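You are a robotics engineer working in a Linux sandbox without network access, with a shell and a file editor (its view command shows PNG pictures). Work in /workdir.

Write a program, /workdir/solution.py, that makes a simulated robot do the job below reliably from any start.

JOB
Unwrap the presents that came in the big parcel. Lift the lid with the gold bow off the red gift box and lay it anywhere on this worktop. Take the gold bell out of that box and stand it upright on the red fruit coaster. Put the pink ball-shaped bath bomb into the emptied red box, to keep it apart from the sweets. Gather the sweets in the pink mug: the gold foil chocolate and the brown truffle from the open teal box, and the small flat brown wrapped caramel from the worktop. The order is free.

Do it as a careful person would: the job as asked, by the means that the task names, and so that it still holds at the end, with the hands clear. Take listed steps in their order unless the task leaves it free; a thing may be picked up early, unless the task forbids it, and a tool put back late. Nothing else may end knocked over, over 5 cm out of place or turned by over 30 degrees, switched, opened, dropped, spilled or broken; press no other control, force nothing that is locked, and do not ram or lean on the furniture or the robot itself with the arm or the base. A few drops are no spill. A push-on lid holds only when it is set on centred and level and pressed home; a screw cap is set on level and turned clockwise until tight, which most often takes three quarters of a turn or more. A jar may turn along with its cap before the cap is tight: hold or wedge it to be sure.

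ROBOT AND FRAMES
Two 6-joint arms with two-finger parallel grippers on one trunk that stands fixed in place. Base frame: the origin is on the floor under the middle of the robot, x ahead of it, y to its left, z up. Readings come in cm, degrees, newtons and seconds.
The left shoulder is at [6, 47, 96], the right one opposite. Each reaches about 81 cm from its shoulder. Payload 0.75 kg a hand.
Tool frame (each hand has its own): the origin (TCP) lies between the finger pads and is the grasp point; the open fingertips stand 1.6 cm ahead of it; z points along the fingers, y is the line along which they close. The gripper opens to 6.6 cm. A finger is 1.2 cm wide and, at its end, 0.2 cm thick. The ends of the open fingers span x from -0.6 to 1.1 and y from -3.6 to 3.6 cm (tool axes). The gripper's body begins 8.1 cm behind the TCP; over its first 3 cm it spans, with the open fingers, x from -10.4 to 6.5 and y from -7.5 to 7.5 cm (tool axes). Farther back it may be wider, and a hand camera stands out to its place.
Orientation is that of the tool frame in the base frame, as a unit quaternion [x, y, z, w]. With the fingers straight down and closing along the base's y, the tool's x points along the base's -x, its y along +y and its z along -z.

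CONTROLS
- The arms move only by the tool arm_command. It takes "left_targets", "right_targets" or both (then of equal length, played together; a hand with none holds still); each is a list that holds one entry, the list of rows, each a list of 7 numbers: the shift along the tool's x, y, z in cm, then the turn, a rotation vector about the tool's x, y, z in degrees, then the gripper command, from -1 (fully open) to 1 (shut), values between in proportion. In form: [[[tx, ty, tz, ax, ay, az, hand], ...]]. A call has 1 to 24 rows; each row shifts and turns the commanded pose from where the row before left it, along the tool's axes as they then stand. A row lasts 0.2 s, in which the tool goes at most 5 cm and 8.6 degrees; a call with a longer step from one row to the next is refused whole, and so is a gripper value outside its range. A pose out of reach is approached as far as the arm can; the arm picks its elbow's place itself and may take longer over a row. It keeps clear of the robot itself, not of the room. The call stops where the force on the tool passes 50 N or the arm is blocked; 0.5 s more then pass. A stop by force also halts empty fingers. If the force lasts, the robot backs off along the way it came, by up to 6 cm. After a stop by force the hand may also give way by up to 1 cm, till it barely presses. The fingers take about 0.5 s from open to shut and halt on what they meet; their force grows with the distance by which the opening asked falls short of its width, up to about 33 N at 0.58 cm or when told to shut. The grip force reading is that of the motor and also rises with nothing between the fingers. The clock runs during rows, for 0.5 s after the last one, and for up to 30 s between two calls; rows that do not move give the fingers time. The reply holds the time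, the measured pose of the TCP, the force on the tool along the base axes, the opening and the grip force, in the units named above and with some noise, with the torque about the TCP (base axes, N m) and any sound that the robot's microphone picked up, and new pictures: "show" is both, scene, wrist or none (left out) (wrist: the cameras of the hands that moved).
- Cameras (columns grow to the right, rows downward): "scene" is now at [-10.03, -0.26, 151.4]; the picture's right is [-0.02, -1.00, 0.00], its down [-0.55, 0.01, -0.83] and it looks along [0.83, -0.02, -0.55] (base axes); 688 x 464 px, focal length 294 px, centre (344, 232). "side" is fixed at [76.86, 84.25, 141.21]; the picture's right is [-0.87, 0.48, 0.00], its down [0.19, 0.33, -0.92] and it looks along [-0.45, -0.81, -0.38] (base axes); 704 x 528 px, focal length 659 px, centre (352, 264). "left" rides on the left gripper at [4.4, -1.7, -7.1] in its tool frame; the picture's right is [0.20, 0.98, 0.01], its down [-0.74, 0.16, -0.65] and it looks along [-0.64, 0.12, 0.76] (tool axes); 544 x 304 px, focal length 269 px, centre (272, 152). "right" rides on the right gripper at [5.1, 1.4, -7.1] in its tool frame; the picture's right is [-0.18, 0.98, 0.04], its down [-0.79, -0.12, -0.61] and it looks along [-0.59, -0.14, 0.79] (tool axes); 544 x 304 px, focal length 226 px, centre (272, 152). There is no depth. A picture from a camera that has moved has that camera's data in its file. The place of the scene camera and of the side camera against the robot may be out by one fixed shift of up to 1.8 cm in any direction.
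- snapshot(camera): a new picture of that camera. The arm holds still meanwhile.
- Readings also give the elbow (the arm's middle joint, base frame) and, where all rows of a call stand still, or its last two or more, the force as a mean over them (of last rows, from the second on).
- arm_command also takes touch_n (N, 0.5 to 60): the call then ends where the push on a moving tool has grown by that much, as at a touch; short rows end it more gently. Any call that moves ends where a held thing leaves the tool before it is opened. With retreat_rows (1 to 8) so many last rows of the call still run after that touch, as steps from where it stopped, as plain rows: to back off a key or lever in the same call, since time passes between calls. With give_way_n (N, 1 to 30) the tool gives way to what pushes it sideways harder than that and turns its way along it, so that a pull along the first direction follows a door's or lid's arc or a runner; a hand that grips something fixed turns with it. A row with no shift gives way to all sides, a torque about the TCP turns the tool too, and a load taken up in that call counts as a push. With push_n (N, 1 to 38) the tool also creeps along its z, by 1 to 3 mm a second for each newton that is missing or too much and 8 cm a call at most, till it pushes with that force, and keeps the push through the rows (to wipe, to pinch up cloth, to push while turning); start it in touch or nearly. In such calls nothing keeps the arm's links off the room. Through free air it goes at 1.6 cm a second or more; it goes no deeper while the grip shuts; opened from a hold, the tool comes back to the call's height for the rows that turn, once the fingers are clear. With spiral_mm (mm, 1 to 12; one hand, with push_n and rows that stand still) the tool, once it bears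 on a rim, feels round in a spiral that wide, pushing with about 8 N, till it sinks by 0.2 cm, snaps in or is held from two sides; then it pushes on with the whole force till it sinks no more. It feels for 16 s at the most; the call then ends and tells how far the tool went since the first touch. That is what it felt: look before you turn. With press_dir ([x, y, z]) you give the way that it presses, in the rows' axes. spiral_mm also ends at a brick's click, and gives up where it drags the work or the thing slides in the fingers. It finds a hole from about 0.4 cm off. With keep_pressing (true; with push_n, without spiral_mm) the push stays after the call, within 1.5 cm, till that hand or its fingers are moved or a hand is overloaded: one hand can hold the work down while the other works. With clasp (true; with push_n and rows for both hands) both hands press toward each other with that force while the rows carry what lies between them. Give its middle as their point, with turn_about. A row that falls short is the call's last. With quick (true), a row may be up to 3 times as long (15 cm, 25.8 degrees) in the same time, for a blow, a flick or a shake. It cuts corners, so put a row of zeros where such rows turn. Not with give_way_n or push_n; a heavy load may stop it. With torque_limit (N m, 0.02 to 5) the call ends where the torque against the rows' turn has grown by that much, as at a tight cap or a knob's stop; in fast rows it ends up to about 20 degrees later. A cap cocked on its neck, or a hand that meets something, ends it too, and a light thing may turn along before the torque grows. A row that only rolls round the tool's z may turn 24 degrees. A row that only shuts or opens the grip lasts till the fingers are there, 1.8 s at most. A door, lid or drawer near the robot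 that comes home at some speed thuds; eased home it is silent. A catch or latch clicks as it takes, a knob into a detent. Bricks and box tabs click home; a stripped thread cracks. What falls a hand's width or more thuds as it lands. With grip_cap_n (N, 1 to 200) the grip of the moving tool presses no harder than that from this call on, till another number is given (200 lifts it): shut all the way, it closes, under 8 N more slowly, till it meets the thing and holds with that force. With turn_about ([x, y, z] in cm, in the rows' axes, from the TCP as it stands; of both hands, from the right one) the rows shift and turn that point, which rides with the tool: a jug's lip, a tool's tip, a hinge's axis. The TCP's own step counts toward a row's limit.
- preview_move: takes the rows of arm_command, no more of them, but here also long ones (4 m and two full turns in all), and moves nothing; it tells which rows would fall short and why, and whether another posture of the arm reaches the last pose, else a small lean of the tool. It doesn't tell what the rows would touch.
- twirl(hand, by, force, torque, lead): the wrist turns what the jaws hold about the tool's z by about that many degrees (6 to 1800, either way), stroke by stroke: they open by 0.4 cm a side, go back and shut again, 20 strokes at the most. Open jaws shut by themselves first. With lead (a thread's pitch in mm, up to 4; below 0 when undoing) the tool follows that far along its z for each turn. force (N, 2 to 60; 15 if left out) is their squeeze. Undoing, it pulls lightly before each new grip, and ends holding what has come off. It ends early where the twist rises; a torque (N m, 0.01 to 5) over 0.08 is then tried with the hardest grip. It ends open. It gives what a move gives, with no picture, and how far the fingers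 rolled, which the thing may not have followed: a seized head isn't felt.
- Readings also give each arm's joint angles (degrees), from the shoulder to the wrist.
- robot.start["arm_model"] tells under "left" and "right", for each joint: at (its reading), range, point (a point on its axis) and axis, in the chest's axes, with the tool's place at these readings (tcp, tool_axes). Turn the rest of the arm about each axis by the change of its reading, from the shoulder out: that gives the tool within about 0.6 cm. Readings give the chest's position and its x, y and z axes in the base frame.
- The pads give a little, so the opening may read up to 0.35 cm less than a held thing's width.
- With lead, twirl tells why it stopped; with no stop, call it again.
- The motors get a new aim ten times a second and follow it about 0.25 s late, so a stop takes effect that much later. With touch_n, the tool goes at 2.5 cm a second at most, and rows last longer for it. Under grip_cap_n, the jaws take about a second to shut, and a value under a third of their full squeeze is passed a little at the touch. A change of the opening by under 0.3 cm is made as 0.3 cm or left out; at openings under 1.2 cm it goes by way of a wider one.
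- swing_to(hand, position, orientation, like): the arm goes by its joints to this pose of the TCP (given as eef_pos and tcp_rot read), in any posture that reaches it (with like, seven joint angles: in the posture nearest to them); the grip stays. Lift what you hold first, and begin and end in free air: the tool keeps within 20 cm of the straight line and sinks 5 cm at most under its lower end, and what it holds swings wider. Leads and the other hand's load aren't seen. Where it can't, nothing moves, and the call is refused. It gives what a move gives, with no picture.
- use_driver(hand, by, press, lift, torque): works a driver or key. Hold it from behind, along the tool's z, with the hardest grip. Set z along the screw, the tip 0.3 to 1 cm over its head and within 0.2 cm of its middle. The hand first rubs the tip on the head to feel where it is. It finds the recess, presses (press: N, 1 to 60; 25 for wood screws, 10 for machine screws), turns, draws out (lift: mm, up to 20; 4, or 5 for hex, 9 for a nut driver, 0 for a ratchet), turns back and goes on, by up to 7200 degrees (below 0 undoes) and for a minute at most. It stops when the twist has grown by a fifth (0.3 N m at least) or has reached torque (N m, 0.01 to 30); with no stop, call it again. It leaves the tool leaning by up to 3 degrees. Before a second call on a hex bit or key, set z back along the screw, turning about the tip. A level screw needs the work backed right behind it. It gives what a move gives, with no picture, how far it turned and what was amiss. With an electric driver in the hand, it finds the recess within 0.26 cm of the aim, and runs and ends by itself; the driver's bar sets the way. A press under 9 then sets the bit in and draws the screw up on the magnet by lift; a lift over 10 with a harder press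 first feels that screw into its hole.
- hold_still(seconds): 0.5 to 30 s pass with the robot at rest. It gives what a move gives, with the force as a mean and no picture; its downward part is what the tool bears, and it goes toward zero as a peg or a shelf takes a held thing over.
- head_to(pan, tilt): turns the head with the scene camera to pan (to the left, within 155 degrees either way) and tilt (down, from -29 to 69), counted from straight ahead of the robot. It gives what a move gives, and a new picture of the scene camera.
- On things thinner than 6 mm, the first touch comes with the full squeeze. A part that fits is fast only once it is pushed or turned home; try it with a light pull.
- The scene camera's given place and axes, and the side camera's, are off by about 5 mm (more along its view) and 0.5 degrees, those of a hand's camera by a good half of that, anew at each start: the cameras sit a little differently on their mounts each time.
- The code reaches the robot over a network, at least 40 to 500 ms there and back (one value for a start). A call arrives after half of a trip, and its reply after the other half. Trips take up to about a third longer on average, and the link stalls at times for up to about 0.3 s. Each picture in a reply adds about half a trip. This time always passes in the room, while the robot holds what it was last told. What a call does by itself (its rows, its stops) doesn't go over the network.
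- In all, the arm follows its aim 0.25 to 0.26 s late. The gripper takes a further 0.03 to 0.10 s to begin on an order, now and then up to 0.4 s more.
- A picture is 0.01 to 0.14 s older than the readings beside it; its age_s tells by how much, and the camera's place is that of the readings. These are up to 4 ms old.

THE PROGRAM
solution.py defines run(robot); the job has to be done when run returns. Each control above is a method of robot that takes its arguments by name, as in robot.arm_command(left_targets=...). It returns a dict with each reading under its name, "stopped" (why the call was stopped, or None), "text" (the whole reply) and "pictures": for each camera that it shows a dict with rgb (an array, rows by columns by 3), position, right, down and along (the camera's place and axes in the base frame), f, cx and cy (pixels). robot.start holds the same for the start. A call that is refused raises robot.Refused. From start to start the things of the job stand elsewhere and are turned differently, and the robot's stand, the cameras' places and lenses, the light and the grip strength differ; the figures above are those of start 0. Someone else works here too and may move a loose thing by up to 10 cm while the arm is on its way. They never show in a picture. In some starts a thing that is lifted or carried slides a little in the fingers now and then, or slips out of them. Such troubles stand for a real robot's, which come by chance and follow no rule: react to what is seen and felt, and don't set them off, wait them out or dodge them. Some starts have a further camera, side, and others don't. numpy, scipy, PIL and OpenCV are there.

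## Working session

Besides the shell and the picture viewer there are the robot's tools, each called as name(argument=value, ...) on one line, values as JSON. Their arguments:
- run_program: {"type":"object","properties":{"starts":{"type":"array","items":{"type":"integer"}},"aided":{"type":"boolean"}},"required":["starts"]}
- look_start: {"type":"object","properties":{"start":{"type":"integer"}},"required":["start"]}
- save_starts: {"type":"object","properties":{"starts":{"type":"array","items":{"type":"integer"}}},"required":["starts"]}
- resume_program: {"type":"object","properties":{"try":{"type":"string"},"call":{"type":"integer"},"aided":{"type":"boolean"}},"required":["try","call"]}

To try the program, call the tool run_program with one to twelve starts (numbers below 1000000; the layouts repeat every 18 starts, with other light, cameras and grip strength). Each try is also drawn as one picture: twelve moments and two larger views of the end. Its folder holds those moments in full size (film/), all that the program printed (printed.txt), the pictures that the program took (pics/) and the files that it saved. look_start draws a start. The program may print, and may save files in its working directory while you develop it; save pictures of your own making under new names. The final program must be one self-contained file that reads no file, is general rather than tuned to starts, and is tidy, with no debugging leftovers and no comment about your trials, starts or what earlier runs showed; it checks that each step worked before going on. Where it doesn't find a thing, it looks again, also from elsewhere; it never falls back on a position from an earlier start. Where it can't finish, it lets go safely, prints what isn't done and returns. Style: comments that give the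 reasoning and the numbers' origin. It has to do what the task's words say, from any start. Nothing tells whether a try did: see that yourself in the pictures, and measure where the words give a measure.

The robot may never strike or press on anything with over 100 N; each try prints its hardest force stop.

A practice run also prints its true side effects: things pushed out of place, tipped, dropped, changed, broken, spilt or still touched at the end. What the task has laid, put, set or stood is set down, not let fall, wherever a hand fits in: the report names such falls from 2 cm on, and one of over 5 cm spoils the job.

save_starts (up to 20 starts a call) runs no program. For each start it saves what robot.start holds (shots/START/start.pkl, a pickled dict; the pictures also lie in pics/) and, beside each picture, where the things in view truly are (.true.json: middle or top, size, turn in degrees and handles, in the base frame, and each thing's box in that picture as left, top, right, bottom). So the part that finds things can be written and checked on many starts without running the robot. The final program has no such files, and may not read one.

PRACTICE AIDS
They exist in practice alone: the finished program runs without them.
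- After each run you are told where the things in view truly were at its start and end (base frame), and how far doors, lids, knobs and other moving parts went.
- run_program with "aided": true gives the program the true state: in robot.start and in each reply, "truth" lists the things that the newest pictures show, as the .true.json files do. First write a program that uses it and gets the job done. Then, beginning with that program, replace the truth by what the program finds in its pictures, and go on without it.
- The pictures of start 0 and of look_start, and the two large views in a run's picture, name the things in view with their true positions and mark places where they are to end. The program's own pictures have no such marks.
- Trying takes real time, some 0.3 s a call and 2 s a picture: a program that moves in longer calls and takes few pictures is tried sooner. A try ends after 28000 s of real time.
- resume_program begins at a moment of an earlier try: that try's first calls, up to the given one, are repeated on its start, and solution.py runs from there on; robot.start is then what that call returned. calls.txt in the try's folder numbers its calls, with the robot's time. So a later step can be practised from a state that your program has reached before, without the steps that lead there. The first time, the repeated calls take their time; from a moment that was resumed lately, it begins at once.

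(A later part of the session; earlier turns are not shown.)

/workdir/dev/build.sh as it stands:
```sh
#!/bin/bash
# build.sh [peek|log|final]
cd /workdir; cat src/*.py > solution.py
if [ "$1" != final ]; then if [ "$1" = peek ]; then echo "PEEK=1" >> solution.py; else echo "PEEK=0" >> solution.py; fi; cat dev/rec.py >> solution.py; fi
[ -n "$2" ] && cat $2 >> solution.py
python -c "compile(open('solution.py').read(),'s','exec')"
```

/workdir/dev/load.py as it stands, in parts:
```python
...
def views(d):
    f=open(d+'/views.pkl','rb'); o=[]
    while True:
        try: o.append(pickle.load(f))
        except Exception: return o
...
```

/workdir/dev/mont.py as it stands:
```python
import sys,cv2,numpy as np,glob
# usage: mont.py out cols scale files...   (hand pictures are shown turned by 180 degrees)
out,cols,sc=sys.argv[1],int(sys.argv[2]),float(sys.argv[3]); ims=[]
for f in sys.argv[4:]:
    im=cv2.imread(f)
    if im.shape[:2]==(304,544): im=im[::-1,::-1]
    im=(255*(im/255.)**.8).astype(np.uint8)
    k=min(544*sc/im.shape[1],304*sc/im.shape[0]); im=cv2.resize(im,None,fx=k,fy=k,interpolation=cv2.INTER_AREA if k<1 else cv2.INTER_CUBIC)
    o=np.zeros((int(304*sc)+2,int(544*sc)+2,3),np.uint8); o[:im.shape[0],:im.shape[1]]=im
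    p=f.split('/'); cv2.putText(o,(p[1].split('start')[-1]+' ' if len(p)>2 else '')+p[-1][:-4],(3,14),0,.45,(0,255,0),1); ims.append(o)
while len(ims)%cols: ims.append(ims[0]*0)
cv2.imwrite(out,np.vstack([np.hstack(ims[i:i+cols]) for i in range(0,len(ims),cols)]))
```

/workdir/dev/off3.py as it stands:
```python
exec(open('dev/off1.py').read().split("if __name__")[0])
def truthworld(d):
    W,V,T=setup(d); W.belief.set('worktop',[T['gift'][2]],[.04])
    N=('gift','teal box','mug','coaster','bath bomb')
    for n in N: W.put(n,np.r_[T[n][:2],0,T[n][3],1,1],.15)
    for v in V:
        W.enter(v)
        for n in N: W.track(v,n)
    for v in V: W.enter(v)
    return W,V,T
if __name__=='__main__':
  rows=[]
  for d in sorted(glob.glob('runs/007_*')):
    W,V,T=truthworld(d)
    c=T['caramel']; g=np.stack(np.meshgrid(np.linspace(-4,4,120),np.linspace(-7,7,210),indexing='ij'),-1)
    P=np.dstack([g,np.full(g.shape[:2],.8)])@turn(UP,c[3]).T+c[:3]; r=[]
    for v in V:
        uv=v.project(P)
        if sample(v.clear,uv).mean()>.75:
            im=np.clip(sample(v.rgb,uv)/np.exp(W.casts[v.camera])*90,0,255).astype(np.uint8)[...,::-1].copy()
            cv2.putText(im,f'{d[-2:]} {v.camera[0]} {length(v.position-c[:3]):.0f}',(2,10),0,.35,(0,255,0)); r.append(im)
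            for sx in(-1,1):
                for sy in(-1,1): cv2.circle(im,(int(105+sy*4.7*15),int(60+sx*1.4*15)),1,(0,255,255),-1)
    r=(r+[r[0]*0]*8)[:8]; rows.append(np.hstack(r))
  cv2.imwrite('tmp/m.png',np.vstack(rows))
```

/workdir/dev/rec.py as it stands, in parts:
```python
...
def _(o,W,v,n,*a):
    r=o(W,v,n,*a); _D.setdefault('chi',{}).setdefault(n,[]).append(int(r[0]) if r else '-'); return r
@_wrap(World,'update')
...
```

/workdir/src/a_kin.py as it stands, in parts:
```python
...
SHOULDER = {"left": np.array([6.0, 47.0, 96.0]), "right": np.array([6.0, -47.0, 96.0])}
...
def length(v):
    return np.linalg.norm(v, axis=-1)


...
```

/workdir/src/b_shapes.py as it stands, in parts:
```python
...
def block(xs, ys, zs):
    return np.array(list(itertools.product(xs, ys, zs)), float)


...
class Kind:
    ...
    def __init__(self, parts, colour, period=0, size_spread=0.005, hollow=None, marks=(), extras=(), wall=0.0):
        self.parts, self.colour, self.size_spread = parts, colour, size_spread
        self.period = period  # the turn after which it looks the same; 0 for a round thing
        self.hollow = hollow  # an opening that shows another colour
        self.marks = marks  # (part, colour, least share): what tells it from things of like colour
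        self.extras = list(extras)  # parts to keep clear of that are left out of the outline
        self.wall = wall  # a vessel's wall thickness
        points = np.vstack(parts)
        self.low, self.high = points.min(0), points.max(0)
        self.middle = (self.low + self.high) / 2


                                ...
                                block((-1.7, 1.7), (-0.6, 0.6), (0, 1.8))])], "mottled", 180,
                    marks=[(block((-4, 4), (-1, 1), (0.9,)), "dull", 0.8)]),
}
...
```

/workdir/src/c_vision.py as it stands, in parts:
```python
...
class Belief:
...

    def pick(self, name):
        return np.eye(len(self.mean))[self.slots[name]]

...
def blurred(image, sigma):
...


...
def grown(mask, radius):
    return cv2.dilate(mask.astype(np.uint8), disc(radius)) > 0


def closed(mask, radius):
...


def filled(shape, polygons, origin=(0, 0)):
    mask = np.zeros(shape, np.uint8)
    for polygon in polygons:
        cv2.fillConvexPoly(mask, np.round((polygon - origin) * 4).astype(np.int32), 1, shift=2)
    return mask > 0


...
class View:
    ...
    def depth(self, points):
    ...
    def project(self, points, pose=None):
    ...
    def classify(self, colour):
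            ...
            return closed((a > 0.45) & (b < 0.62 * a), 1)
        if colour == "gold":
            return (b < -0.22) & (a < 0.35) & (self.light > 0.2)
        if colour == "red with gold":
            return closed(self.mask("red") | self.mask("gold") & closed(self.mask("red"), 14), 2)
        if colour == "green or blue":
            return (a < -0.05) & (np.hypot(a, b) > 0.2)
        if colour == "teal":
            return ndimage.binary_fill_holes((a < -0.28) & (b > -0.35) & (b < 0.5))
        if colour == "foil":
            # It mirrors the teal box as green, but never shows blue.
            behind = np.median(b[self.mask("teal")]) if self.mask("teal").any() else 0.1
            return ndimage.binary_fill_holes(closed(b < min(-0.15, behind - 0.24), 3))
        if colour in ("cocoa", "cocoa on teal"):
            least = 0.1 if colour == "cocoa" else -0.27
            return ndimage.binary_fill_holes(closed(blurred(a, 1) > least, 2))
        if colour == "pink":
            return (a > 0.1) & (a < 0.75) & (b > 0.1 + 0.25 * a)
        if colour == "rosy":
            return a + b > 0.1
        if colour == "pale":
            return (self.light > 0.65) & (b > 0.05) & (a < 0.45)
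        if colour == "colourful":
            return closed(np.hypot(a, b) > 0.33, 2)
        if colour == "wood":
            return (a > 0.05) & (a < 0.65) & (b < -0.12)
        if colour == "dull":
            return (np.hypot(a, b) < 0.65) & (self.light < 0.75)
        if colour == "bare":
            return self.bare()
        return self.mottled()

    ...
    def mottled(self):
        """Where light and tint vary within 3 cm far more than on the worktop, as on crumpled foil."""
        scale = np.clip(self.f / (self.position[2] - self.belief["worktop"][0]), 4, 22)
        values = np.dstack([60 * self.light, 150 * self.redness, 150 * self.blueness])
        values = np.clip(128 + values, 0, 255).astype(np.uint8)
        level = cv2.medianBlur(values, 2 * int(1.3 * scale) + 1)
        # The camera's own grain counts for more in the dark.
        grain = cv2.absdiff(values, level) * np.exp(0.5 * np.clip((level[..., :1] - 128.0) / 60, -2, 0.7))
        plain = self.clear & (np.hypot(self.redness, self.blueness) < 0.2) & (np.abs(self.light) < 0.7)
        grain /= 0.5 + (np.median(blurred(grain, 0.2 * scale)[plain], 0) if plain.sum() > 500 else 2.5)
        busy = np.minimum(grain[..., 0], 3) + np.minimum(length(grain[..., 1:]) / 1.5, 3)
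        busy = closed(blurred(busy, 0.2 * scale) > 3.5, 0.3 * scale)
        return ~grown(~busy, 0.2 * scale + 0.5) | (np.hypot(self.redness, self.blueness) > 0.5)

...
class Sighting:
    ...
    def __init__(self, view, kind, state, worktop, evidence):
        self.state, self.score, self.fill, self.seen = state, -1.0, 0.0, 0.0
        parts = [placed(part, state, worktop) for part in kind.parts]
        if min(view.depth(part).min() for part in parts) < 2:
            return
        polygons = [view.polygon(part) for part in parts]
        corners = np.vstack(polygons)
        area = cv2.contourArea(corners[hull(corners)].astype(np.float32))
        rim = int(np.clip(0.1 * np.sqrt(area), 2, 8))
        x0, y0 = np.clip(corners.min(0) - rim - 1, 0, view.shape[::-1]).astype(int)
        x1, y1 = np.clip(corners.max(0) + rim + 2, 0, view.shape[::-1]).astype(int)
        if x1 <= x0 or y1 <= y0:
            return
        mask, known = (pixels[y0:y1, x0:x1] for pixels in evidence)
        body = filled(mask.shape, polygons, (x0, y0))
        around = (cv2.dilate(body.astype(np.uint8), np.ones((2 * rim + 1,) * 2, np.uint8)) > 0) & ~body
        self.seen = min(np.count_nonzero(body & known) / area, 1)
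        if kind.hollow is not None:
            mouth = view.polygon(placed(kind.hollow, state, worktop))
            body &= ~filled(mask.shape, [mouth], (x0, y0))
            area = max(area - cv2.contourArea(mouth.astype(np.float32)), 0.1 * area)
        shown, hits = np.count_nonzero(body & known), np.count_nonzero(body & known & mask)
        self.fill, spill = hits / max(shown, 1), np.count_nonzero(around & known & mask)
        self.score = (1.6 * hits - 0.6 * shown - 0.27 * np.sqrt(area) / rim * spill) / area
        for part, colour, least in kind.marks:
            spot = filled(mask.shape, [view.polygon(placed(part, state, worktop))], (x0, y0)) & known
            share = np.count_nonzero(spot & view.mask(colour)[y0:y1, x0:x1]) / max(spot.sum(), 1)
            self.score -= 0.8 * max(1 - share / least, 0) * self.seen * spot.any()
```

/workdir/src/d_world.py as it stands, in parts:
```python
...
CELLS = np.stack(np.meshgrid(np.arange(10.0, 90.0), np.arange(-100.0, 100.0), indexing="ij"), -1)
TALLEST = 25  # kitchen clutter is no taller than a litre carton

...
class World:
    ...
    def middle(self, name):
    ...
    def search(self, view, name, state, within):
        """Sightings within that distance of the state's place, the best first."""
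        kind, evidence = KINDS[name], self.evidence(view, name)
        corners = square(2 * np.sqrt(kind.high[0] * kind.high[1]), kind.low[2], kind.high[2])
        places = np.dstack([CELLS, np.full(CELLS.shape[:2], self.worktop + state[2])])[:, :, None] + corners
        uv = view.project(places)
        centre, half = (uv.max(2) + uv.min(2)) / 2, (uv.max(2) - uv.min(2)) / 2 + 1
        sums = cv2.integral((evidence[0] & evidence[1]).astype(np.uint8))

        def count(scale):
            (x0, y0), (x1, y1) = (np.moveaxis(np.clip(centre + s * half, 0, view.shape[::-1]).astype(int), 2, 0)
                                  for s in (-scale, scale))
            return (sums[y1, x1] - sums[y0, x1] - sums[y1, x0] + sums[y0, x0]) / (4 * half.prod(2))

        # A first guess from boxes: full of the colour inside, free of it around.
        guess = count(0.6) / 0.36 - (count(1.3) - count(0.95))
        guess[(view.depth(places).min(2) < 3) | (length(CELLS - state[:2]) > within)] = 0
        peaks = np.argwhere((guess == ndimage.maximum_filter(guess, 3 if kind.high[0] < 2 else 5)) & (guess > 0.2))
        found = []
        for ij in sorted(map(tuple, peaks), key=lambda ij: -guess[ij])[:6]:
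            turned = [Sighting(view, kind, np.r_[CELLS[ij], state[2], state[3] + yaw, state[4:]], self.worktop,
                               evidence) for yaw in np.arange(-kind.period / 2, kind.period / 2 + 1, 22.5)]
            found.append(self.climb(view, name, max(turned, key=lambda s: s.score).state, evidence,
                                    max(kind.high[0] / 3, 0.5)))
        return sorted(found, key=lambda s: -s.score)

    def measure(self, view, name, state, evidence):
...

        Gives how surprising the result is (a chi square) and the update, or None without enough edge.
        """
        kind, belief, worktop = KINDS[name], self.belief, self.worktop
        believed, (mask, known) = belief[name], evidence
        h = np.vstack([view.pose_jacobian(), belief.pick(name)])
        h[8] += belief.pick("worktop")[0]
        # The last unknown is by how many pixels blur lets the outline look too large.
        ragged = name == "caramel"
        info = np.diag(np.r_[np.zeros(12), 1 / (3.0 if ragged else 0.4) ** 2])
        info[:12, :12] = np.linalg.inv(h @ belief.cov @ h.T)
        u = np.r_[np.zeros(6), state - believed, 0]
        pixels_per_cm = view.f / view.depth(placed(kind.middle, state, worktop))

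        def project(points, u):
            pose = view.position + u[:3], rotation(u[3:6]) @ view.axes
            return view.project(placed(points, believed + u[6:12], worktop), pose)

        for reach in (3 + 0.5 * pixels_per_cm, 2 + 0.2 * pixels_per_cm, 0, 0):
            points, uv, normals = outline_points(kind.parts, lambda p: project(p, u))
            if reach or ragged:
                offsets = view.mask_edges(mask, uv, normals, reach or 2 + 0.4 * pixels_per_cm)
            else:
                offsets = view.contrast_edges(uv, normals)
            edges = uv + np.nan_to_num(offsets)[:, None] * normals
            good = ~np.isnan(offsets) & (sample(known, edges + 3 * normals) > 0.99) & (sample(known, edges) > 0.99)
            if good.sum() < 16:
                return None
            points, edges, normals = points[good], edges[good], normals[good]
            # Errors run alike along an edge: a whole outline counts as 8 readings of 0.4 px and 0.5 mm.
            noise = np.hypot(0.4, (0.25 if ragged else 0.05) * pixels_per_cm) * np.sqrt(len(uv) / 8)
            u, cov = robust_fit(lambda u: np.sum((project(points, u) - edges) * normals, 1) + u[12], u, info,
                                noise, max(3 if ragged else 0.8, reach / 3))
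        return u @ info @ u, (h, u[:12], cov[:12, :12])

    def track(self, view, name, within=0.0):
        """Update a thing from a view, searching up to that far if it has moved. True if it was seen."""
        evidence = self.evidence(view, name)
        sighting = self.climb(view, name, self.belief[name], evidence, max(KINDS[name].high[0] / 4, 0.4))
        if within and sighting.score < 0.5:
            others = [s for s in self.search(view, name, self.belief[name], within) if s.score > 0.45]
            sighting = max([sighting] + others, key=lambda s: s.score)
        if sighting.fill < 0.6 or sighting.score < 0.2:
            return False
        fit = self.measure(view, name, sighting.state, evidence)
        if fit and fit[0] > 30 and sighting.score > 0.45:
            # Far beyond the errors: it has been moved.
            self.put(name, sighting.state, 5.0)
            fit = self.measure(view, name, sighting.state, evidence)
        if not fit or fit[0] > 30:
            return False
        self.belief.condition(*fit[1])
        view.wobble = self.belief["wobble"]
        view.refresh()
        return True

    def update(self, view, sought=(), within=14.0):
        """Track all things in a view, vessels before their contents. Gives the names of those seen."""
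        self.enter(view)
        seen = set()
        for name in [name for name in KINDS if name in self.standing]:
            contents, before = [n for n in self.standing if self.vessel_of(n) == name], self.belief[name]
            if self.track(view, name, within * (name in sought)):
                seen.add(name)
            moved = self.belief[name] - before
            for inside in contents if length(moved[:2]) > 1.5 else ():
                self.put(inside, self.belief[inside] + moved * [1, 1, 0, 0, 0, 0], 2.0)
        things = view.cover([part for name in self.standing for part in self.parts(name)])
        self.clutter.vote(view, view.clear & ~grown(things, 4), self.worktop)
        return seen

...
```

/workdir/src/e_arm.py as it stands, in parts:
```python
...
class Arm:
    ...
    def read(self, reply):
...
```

View /workdir/tmp/m.png

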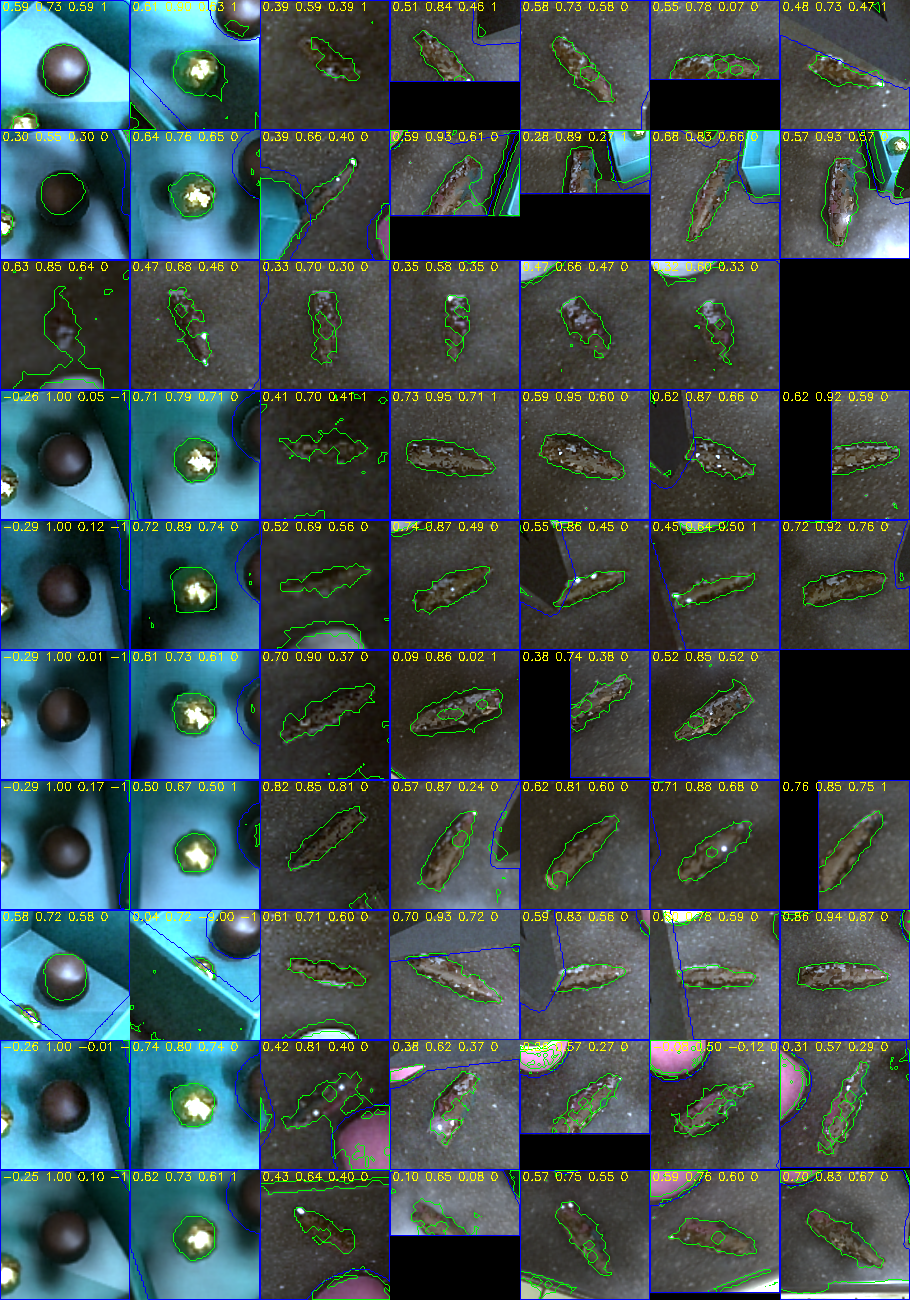

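```bash
cd /workdir && python - <<'E'
p='src/c_vision.py'; s=open(p).read()
s=s.replace('''def filled(shape''','''def plugged(mask, area):
    """The mask without its holes of up to that many pixels."""
    holes = ndimage.label(~mask)[0]
    return mask | (np.bincount(holes.ravel()) < area)[holes]


def filled(shape''')
s=s.replace("ndimage.binary_fill_holes((a < -0.28) & (b > -0.35) & (b < 0.5))","plugged((a < -0.28) & (b > -0.35) & (b < 0.5), 6000)")
s=s.replace("ndimage.binary_fill_holes(closed(b < min(-0.15, behind - 0.24), 3))","grown(plugged(closed(blurred(b, 1) < min(-0.15, behind - 0.24), 3), 600), 1)")
s=s.replace("ndimage.binary_fill_holes(closed(blurred(a, 1) > least, 2))","grown(plugged(blurred(a, 1.5) > least, 600), 2)")
s=s.replace("2 * int(1.3 * scale) + 1","2 * int(1.9 * scale) + 1").replace("within 3 cm far","within 4 cm far")
s=s.replace("busy = closed(blurred(busy, 0.2 * scale) > 3.5, 0.3 * scale)","busy = plugged(closed(blurred(busy, 0.2 * scale) > 3.3, 0.4 * scale), 6 * scale ** 2)")
s=s.replace("0.27 * np.sqrt(area) / rim * spill","(0.18 if kind.ragged else 0.27) * np.sqrt(area) / rim * spill")
s=s.replace('''        if colour == "dull":''','''        if colour == "brownish":
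            return a - b > 0.15
        if colour == "dull":''')
open(p,'w').write(s)
p='src/b_shapes.py'; s=open(p).read()
s=s.replace('''        points = np.vstack(parts)
''','''        self.ragged = colour == "mottled"  # its outline is known only roughly
        points = np.vstack(parts)
''').replace('''marks=[(block((-4, 4), (-1, 1), (0.9,)), "dull", 0.8)]''','''marks=[(block((-4, 4), (-1, 1), (0.9,)), *mark) for mark in (("dull", 0.8), ("brownish", 0.3))]''')
open(p,'w').write(s)
p='src/d_world.py'; s=open(p).read()
s=s.replace('''        ragged = name == "caramel"\n''','').replace("if ragged","if kind.ragged").replace("or ragged","or kind.ragged")
s=s.replace("guess[(view.depth(places).min(2) < 3) | (length(CELLS - state[:2]) > within)] = 0","guess[(view.depth(places).min(2) < 3) | (length(CELLS - state[:2]) > within) | ~REACHABLE] = 0")
s=s.replace("TALLEST = 25","REACHABLE = np.any([length(CELLS - shoulder[:2]) < 81 for shoulder in SHOULDER.values()], 0)\nTALLEST = 25")
s=s.replace("key=lambda ij: -guess[ij])[:6]","key=lambda ij: -guess[ij])[:10 if kind.ragged else 5]")
open(p,'w').write(s)
E
python dev/off6.py; cp tmp/m.png tmp/m2.png; python dev/off5.py 10 | cut -c1-200
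```

```text
_start0 7.9 bath[ 0.4  -0.11] cara[-0.47  0.16] coas[ 0.14 -0.08] foil[-0.09  0.03] gift[ 0.18 -0.17] mug[-0.24 -0.13] teal[0. 0.] truf[-0.04  0.09] yaw [0, 2, -2]
_start1 7.9 bath[-0.4  -0.35] cara[0.36 0.18] coas[ 0.16 -0.27] foil[-0.04 -0.01] gift[-0.12 -0.14] mug[-0.12 -0.19] teal[0. 0.] truf[-0.16  0.08] yaw [0, -7, -2]
start10 6.7 bath[0.38 0.03] cara[-0.16  0.03] gift[0.14 0.04] mug[-0.27  0.12] teal[0. 0.] yaw [0, 155, 0]
start11 8.8 bath[ 0.37 -0.11] cara[-0.42 -0.01] coas[0.05 0.18] foil[-0.22 -0.07] gift[ 0.15 -0.02] mug[-0.19 -0.06] teal[0. 0.] truf[-0.18  0.01] yaw [0, 4, -2]
start12 8.4 bath[ 0.23 -0.06] cara[-0.31 -0.12] coas[0.01 0.06] foil[-0.01 -0.01] gift[ 0.09 -0.03] mug[-0.06 -0.12] teal[0. 0.] truf[-0.09 -0.02] yaw [0, -3, -4]
start14 7.7 bath[-0.34  0.  ] cara[-0.16 -0.11] coas[-0.04 -0.03] foil[-0.05  0.02] gift[-0.05  0.01] mug[-0.03 -0.24] teal[0. 0.] truf[-0.11  0.05] yaw [0, -2, -7]
_start3 7.8 bath[-0.08 -0.2 ] cara[-0.27 -0.17] coas[0.1  0.07] foil[-0.25 -0.11] gift[-0.03  0.03] mug[-0.24 -0.11] teal[0. 0.] truf[-0.19 -0.02] yaw [0, 12, -1]
NO foil chocolate
_start5 8.0 bath[-0.68  0.15] cara[0.04 0.17] coas[ 0.15 -0.1 ] foil[ 0.53 -1.85] gift[-0.17 -0.12] mug[-0.1  -0.06] teal[0. 0.] truf[-0.14  0.19] yaw [0, 3, -3]
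no caramel
_start7 8.8 bath[-0.1  0. ] cara[-1.62  2.34] coas[ 0.29 -0.1 ] foil[-0.02 -0.04] gift[ 0.04 -0.09] mug[-0.1   0.01] teal[0. 0.] truf[-0.06  0.05] yaw [0, -1, -62]
_start8 8.1 bath[ 0.49 -0.22] cara[-0.19  0.07] coas[0.18 0.12] foil[-0.06 -0.1 ] gift[0.15 0.06] mug[-0.18  0.01] teal[0. 0.] truf[-0.    0.05] yaw [0, -1, -2]
```

View /workdir/tmp/m2.png

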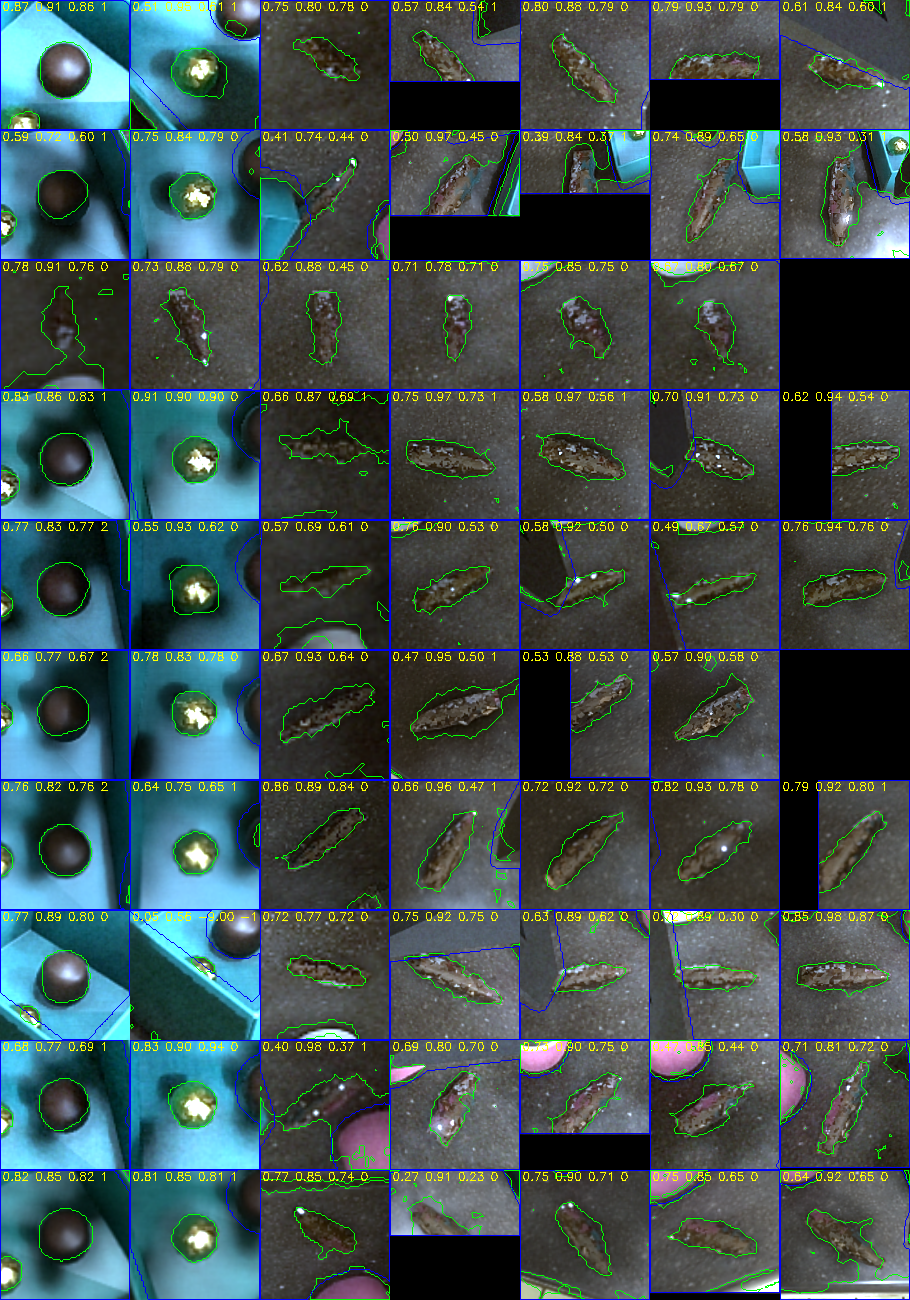

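```bash
cd /workdir && python - <<'E'
p='src/d_world.py'; s=open(p).read()
s=s.replace('''        if sighting.fill < 0.6 or sighting.score < 0.2:
            return False
''','''        # A glimpse of a part may refine a known place, but not settle an unknown one.
        if sighting.fill < 0.6 or sighting.score < (0.25 if self.belief.spread(name)[0] < 1.2 else 0.45):
            return False
''')
s=s.replace('''            contents, before =''','''            if KINDS[name].high[1] * view.f < 7.5 * view.depth(self.middle(name)) and name != "bell":
                continue  # too few pixels across to be measured
            contents, before =''')
s=s.replace('''        return u @ info @ u, (h''','''        misses = np.abs(np.sum((project(points, u) - edges) * normals, 1) + u[12])
        fitting = np.median(misses) < 1 + (0.3 if kind.ragged else 0.06) * pixels_per_cm
        return u @ info @ u if fitting else np.inf, (h''')
open(p,'w').write(s)
p='src/c_vision.py'; s=open(p).read()
s=s.replace('''    def pick(self''','''    def spread(self, name):
        return np.sqrt(np.diag(self.cov)[self.slots[name]])

    def pick(self''')
open(p,'w').write(s)
E
sed -i "s/int(r\[0\]) if r/int(min(r[0],999)) if r/" dev/rec.py; python dev/off5.py 10 | cut -c1-60; dev/build.sh peek
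```

```text
_start0 8.2 bath[ 0.84 -0.47] cara[-0.47  0.17] coas[0.32 0.
_start1 8.1 bath[-0.4  -0.35] cara[0.13 0.29] coas[ 0.17 -0.
start10 7.2 bath[ 0.47 -0.06] cara[-0.12  0.25] coas[0.1  1.
start11 9.1 bath[ 0.4  -0.11] cara[-0.21  0.1 ] coas[0.02 0.
start12 8.6 bath[ 0.29 -0.08] cara[-0.33  0.1 ] coas[0.01 0.
start14 8.2 bath[-0.49  0.15] cara[-0.33 -0.38] coas[-0.07 -
_start3 7.7 bath[-0.09 -0.2 ] cara[-0.35 -0.03] coas[0.11 0.
NO foil chocolate
_start5 7.3 bath[-0.71  0.17] cara[0.11 0.41] coas[ 0.14 -0.
_start7 8.0 bath[-0.09 -0.  ] cara[-0.3   0.05] coas[ 0.3 -0
_start8 8.4 bath[ 0.5  -0.23] cara[-0.14  0.13] coas[0.18 0.
```

run_program(starts=[0], aided=true)

```text
start 0: the program ran to its end; ended at 743 s after 559 calls; force stops 0; side effects: none; picture: runs/008_start0/film.png
truly, at the start (base frame, cm): box lid middle [45.7, -4.2, 101.0], turned -82.0 degrees; fruit coaster middle [62.4, 4.2, 91.6], turned 60.0 degrees; wrapped caramel middle [44.5, 35.5, 92.3], turned 161.0 degrees; mug middle [55.1, 23.5, 96.1], turned -103.0 degrees; foil chocolate middle [43.2, 14.6, 92.7], turned -76.0 degrees; chocolate truffle middle [44.4, 10.8, 92.9], turned -76.0 degrees; bath bomb middle [43.9, -38.2, 94.4], turned 148.0 degrees; gift box middle [45.7, -4.2, 96.2], turned -82.0 degrees; front packing tape middle [56.7, -24.9, 99.9], turned -90.0 degrees; mug middle [61.4, 38.8, 96.3], turned -110.0 degrees; gift box middle [43.8, 12.7, 94.5], turned -76.0 degrees
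truly, at the end (base frame, cm): box lid middle [45.7, -4.2, 101.0], turned -82.0 degrees; fruit coaster middle [62.4, 4.2, 91.6], turned 60.0 degrees; wrapped caramel middle [44.5, 35.5, 92.3], turned 161.0 degrees; mug middle [55.1, 23.5, 96.1], turned -103.0 degrees; chocolate truffle middle [55.2, 26.8, 93.4], turned -142.0 degrees; bath bomb middle [43.9, -38.2, 94.4], turned 148.0 degrees; gift box middle [45.7, -4.2, 96.2], turned -82.0 degrees; gift box middle [43.8, 12.7, 94.5], turned -76.0 degrees; marker pen middle [62.5, -5.0, 92.3], turned -100.0 degrees; marker cap middle [67.6, -6.0, 92.2], turned -100.0 degrees; top kitchen chest drawer middle [57.8, 4.9, 78.2], slid to 0.0 (shut 0.0, open 58.5); ribbon middle [74.2, 31.4, 91.5]; pitcher middle [85.4, 10.7, 101.0], turned -91.0 degrees; mug middle [61.4, 38.8, 96.3], turned -110.0 degrees; brown parcel end middle [71.7, -22.1, 99.9], turned -90.0 degrees; front packing tape middle [56.7, -24.9, 99.9], turned -90.0 degrees
truly, parts that move: top kitchen chest drawer slides from 0 (shut) to 585 (open) mm: 0 at the start, 0 to 0 on the way, 0 at the end; second kitchen chest drawer slides from 0 (shut) to 585 (open) mm: 0 at the start, 0 to 0 on the way, 0 at the end; disposer switch turns from -25 (shut) to 25 (open) degrees: -25 at the start, -25 to -25 on the way, -25 at the end; filter tap handle turns from 0 (shut) to 90 (open) degrees: -0 at the start, -0 to -0 on the way, -0 at the end
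caramel: the fingers missed the caramel
caramel: the fingers missed the caramel
caramel: the fingers missed the caramel
caramel: the fingers missed the caramel
caramel: the fingers missed the caramel
not done: caramel
lid: the gift was not found
lid: the gift was not found
lid: the gift was not found
lid: the lid is not where it was seen
lid: the gift was not found
not done: lid
Traceback (most recent call last):
  File "solution.py", line 1603, in run
    try: _run(_Robot(robot))
         ~~~~^^^^^^^^^^^^^^^
  File "solution.py", line 1521, in run
    Job(robot).work()
    ~~~~~~~~~~~~~~~^^
  File "solution.py", line 1514, in work
    if not self.carry_out(errand):
           ~~~~~~~~~~~~~~^^^^^^^^
  File "solution.py", line 1495, in carry_out
    world.put("bell", world.belief["red box"] + BOX_FLOOR * np.eye(6)[2], 1.5)
                      ~~~~~~~~~~~~^^^^^^^^^^^
  File "solution.py", line 223, in __getitem__
    return self.mean[self.slots[name]]
                     ~~~~~~~~~~^^^^^^
KeyError: 'red box'
```

```bash
cd /workdir
cut -c1-230 runs/008_start0/out.txt | head -48; grep -n "gift" runs/008_start0/out.txt | cut -c1-200 | sed -n 1,22p; tail -1 runs/008_start0/out.txt
```

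```text
 37 discover gift [46.56 -6.29  0.   12.94]
 37 discover teal box [43.27 11.42  0.   15.94]
 37 discover mug [56.27 26.29  0.    0.  ]
 37 discover bath bomb [ 43.49 -37.51   0.     0.  ]
 37 discover coaster [ 61.84   4.39   0.   -29.48]
 37 discover caramel [43.   36.    0.   50.29]
 42 view21 l ['teal box'] TEAL0 COAS0 teal[-0.79  0.18  0.39]
 47 view22 l ['mug'] MUG0 mug[-0.97 -0.02  0.29]
 52 view23 l ['truffle', 'teal box'] TEAL0 MUG1 COAS0 TRUF0 truf[-0.79  0.34  0.21] teal[-0.74  0.25  0.23]
 52 PLAN sweet_grips left [-76.11   5.78   0.53] cost 6.40 p [43.69 10.8  94.14] q [-43.  32.  67.  -3.  76.  34.] teal box:0.4 gift:1.4 foil chocolate:1.1
 57 view24 l ['truffle', 'teal box'] gift- teal- TRUF0 truf[-0.73  0.32  0.17]
 57   hover True [ 0.06 -0.01 -0.04]
 65   approach True (-1,0,7)(0,0,3)(1,-1,-1)(-1,2,-6)(0,1,-1)(0,0,1)(0,1,2) off [ 0.04 -0.05 -0.22]
 67   shut 2.96 4.40
 68 view25 shut
 69 PLAN into_mug left [-12.69   9.37   5.68   0.23   0.28   8.27] cost 8.68 p [ 55.07  25.53 100.66] q [-26.  32.  55.   8.  86. -13.] mug:0.5
 74 view26 l ['mug', 'mug'] coas- 
 75 view27 s ['mug'] GIFT0 TEAL0 MUG0 BATH0 mug[-0.92  0.05  0.17]
 75   hover True [-0.01  0.02 -0.01]
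 82   approach True (0,2,6)(-1,0,1)(0,0,0)(0,0,-1)(1,0,-1) off [-0.09 -0.01  0.08]
 83 view28 letgo
 84   let go 2.96 3.37
 91 view29 l ['mug'] MUG0 mug[-0.89  0.05  0.15]
 96 view30 l ['foil chocolate', 'teal box'] TEAL0 COAS0 teal[-0.71  0.26  0.2 ]
101 view31 l ['foil chocolate', 'teal box'] TEAL0 MUG0 COAS0 FOIL1 CARA5 foil[-0.88  0.21  0.01] teal[-0.72  0.24  0.05]
101 PLAN sweet_grips left [-74.86   0.68  -2.31] cost 2.66 p [42.48 14.4  93.72] q [-41.  29.  72.  -2.  80.  34.] teal box:0.7 gift:1.9 mug:2.4
106 view32 l ['foil chocolate', 'teal box'] gift- TEAL0 COAS0 FOIL0 foil[-0.75  0.3  -0.04] teal[-0.72  0.26  0.  ]
106   hover True [ 0.13  0.08 -0.06]
114   approach True (0,-2,2)(1,0,-1)(0,0,-2)(0,-1,0)(1,-1,-1)(0,1,0)(0,1,0) off [ 0.04 -0.08  0.02]
116   shut 2.29 6.00
117 view33 shut
118 PLAN into_mug left [-16.29   9.77   2.76   0.3    0.04   7.92] cost 6.88 p [ 55.26  25.34 100.27] q [-25.  31.  56.   4.  83.  -9.] mug:0.7
123 view34 l ['mug', 'mug'] COAS0 
124 view35 s ['mug'] GIFT0 TEAL0 MUG0 BATH0 mug[-0.92  0.1  -0.01]
124   hover True [-0.03  0.01 -0.  ]
129   approach True (-1,0,7)(-1,-1,1)(0,0,1)(1,-1,-3) off [-0.07  0.06  0.26]
130 view36 letgo
131   let go 2.29 2.66
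138 view37 l ['mug'] MUG0 mug[-0.87  0.11 -0.02]
143 view38 l ['caramel'] MUG0 CARA0 cara[-1.09  0.32 -0.08]
143 PLAN caramel_grips left [-25.    1.3 180. ] cost 0.48 p [42.15 34.15 92.94] q [-32.   8. 109.  28.  63.  82.] 
148 view39 l ['caramel'] CARA0 cara[-1.04  0.32 -0.11]
148   hover True [ 0.06 -0.   -0.03]
156   approach True (0,-1,-2)(0,1,0)(-1,0,0)(0,0,0)(0,-1,0)(0,-1,0)(0,0,0) off [-0.01  0.   -0.01]
158   shut 4.07 4.60
159 view40 shut
160 PRINT caramel: the fingers missed the caramel
167 view41 l ['mug'] MUG0 mug[-0.87  0.14 -0.07]
1: 37 discover gift [46.56 -6.29  0.   12.94]
10: 52 PLAN sweet_grips left [-76.11   5.78   0.53] cost 6.40 p [43.69 10.8  94.14] q [-43.  32.  67.  -3.  76.  34.] teal box:0.4 gift:1.4 foil chocolate:1.1
11: 57 view24 l ['truffle', 'teal box'] gift- teal- TRUF0 truf[-0.73  0.32  0.17]
26:101 PLAN sweet_grips left [-74.86   0.68  -2.31] cost 2.66 p [42.48 14.4  93.72] q [-41.  29.  72.  -2.  80.  34.] teal box:0.7 gift:1.9 mug:2.4
27:106 view32 l ['foil chocolate', 'teal box'] gift- TEAL0 COAS0 FOIL0 foil[-0.75  0.3  -0.04] teal[-0.72  0.26  0.  ]
85:282 view57 r ['gift'] BATH6 
86:286 view58 r ['gift'] BATH0 
87:290 view59 r ['gift'] BATH0 
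88:333 discover gift [45.59 -3.57  0.    7.76]
89:336 view70 r ['gift']  
90:339 view71 r ['gift']  
91:339 PRINT lid: the gift was not found
92:342 view72 r ['gift']  
93:345 view73 r ['gift']  
94:348 view74 r ['gift']  
95:392 discover gift [45.58 -3.71  0.    9.06]
96:395 view85 r ['gift']  
97:398 view86 r ['gift']  
98:398 PRINT lid: the gift was not found
99:401 view87 r ['gift']  
100:404 view88 r ['gift']  
101:407 view89 r ['gift']  
559 END clock 742.20 cpu 48.58 [-0.02 -0.07  0.33  1.56  1.44  1.04 -0.16  0.03  0.46  0.02 -0.28  0.38  0.34 -0.34  0.04 -0.2 ] [-1.25  0.28  0.18  0.1  -0.56 -3.11  0.28  0.11 -0.09 -1.15 -0.25 -0.05  0.12 -0.25 -0.27 -0.22]
```

```bash
cd /workdir && python dev/mont.py tmp/m.png 3 1.0 runs/008_start0/v{24,25,26,28,29,33,37,39,40,57,58,59}.jpg
```

```text
(no output)
```

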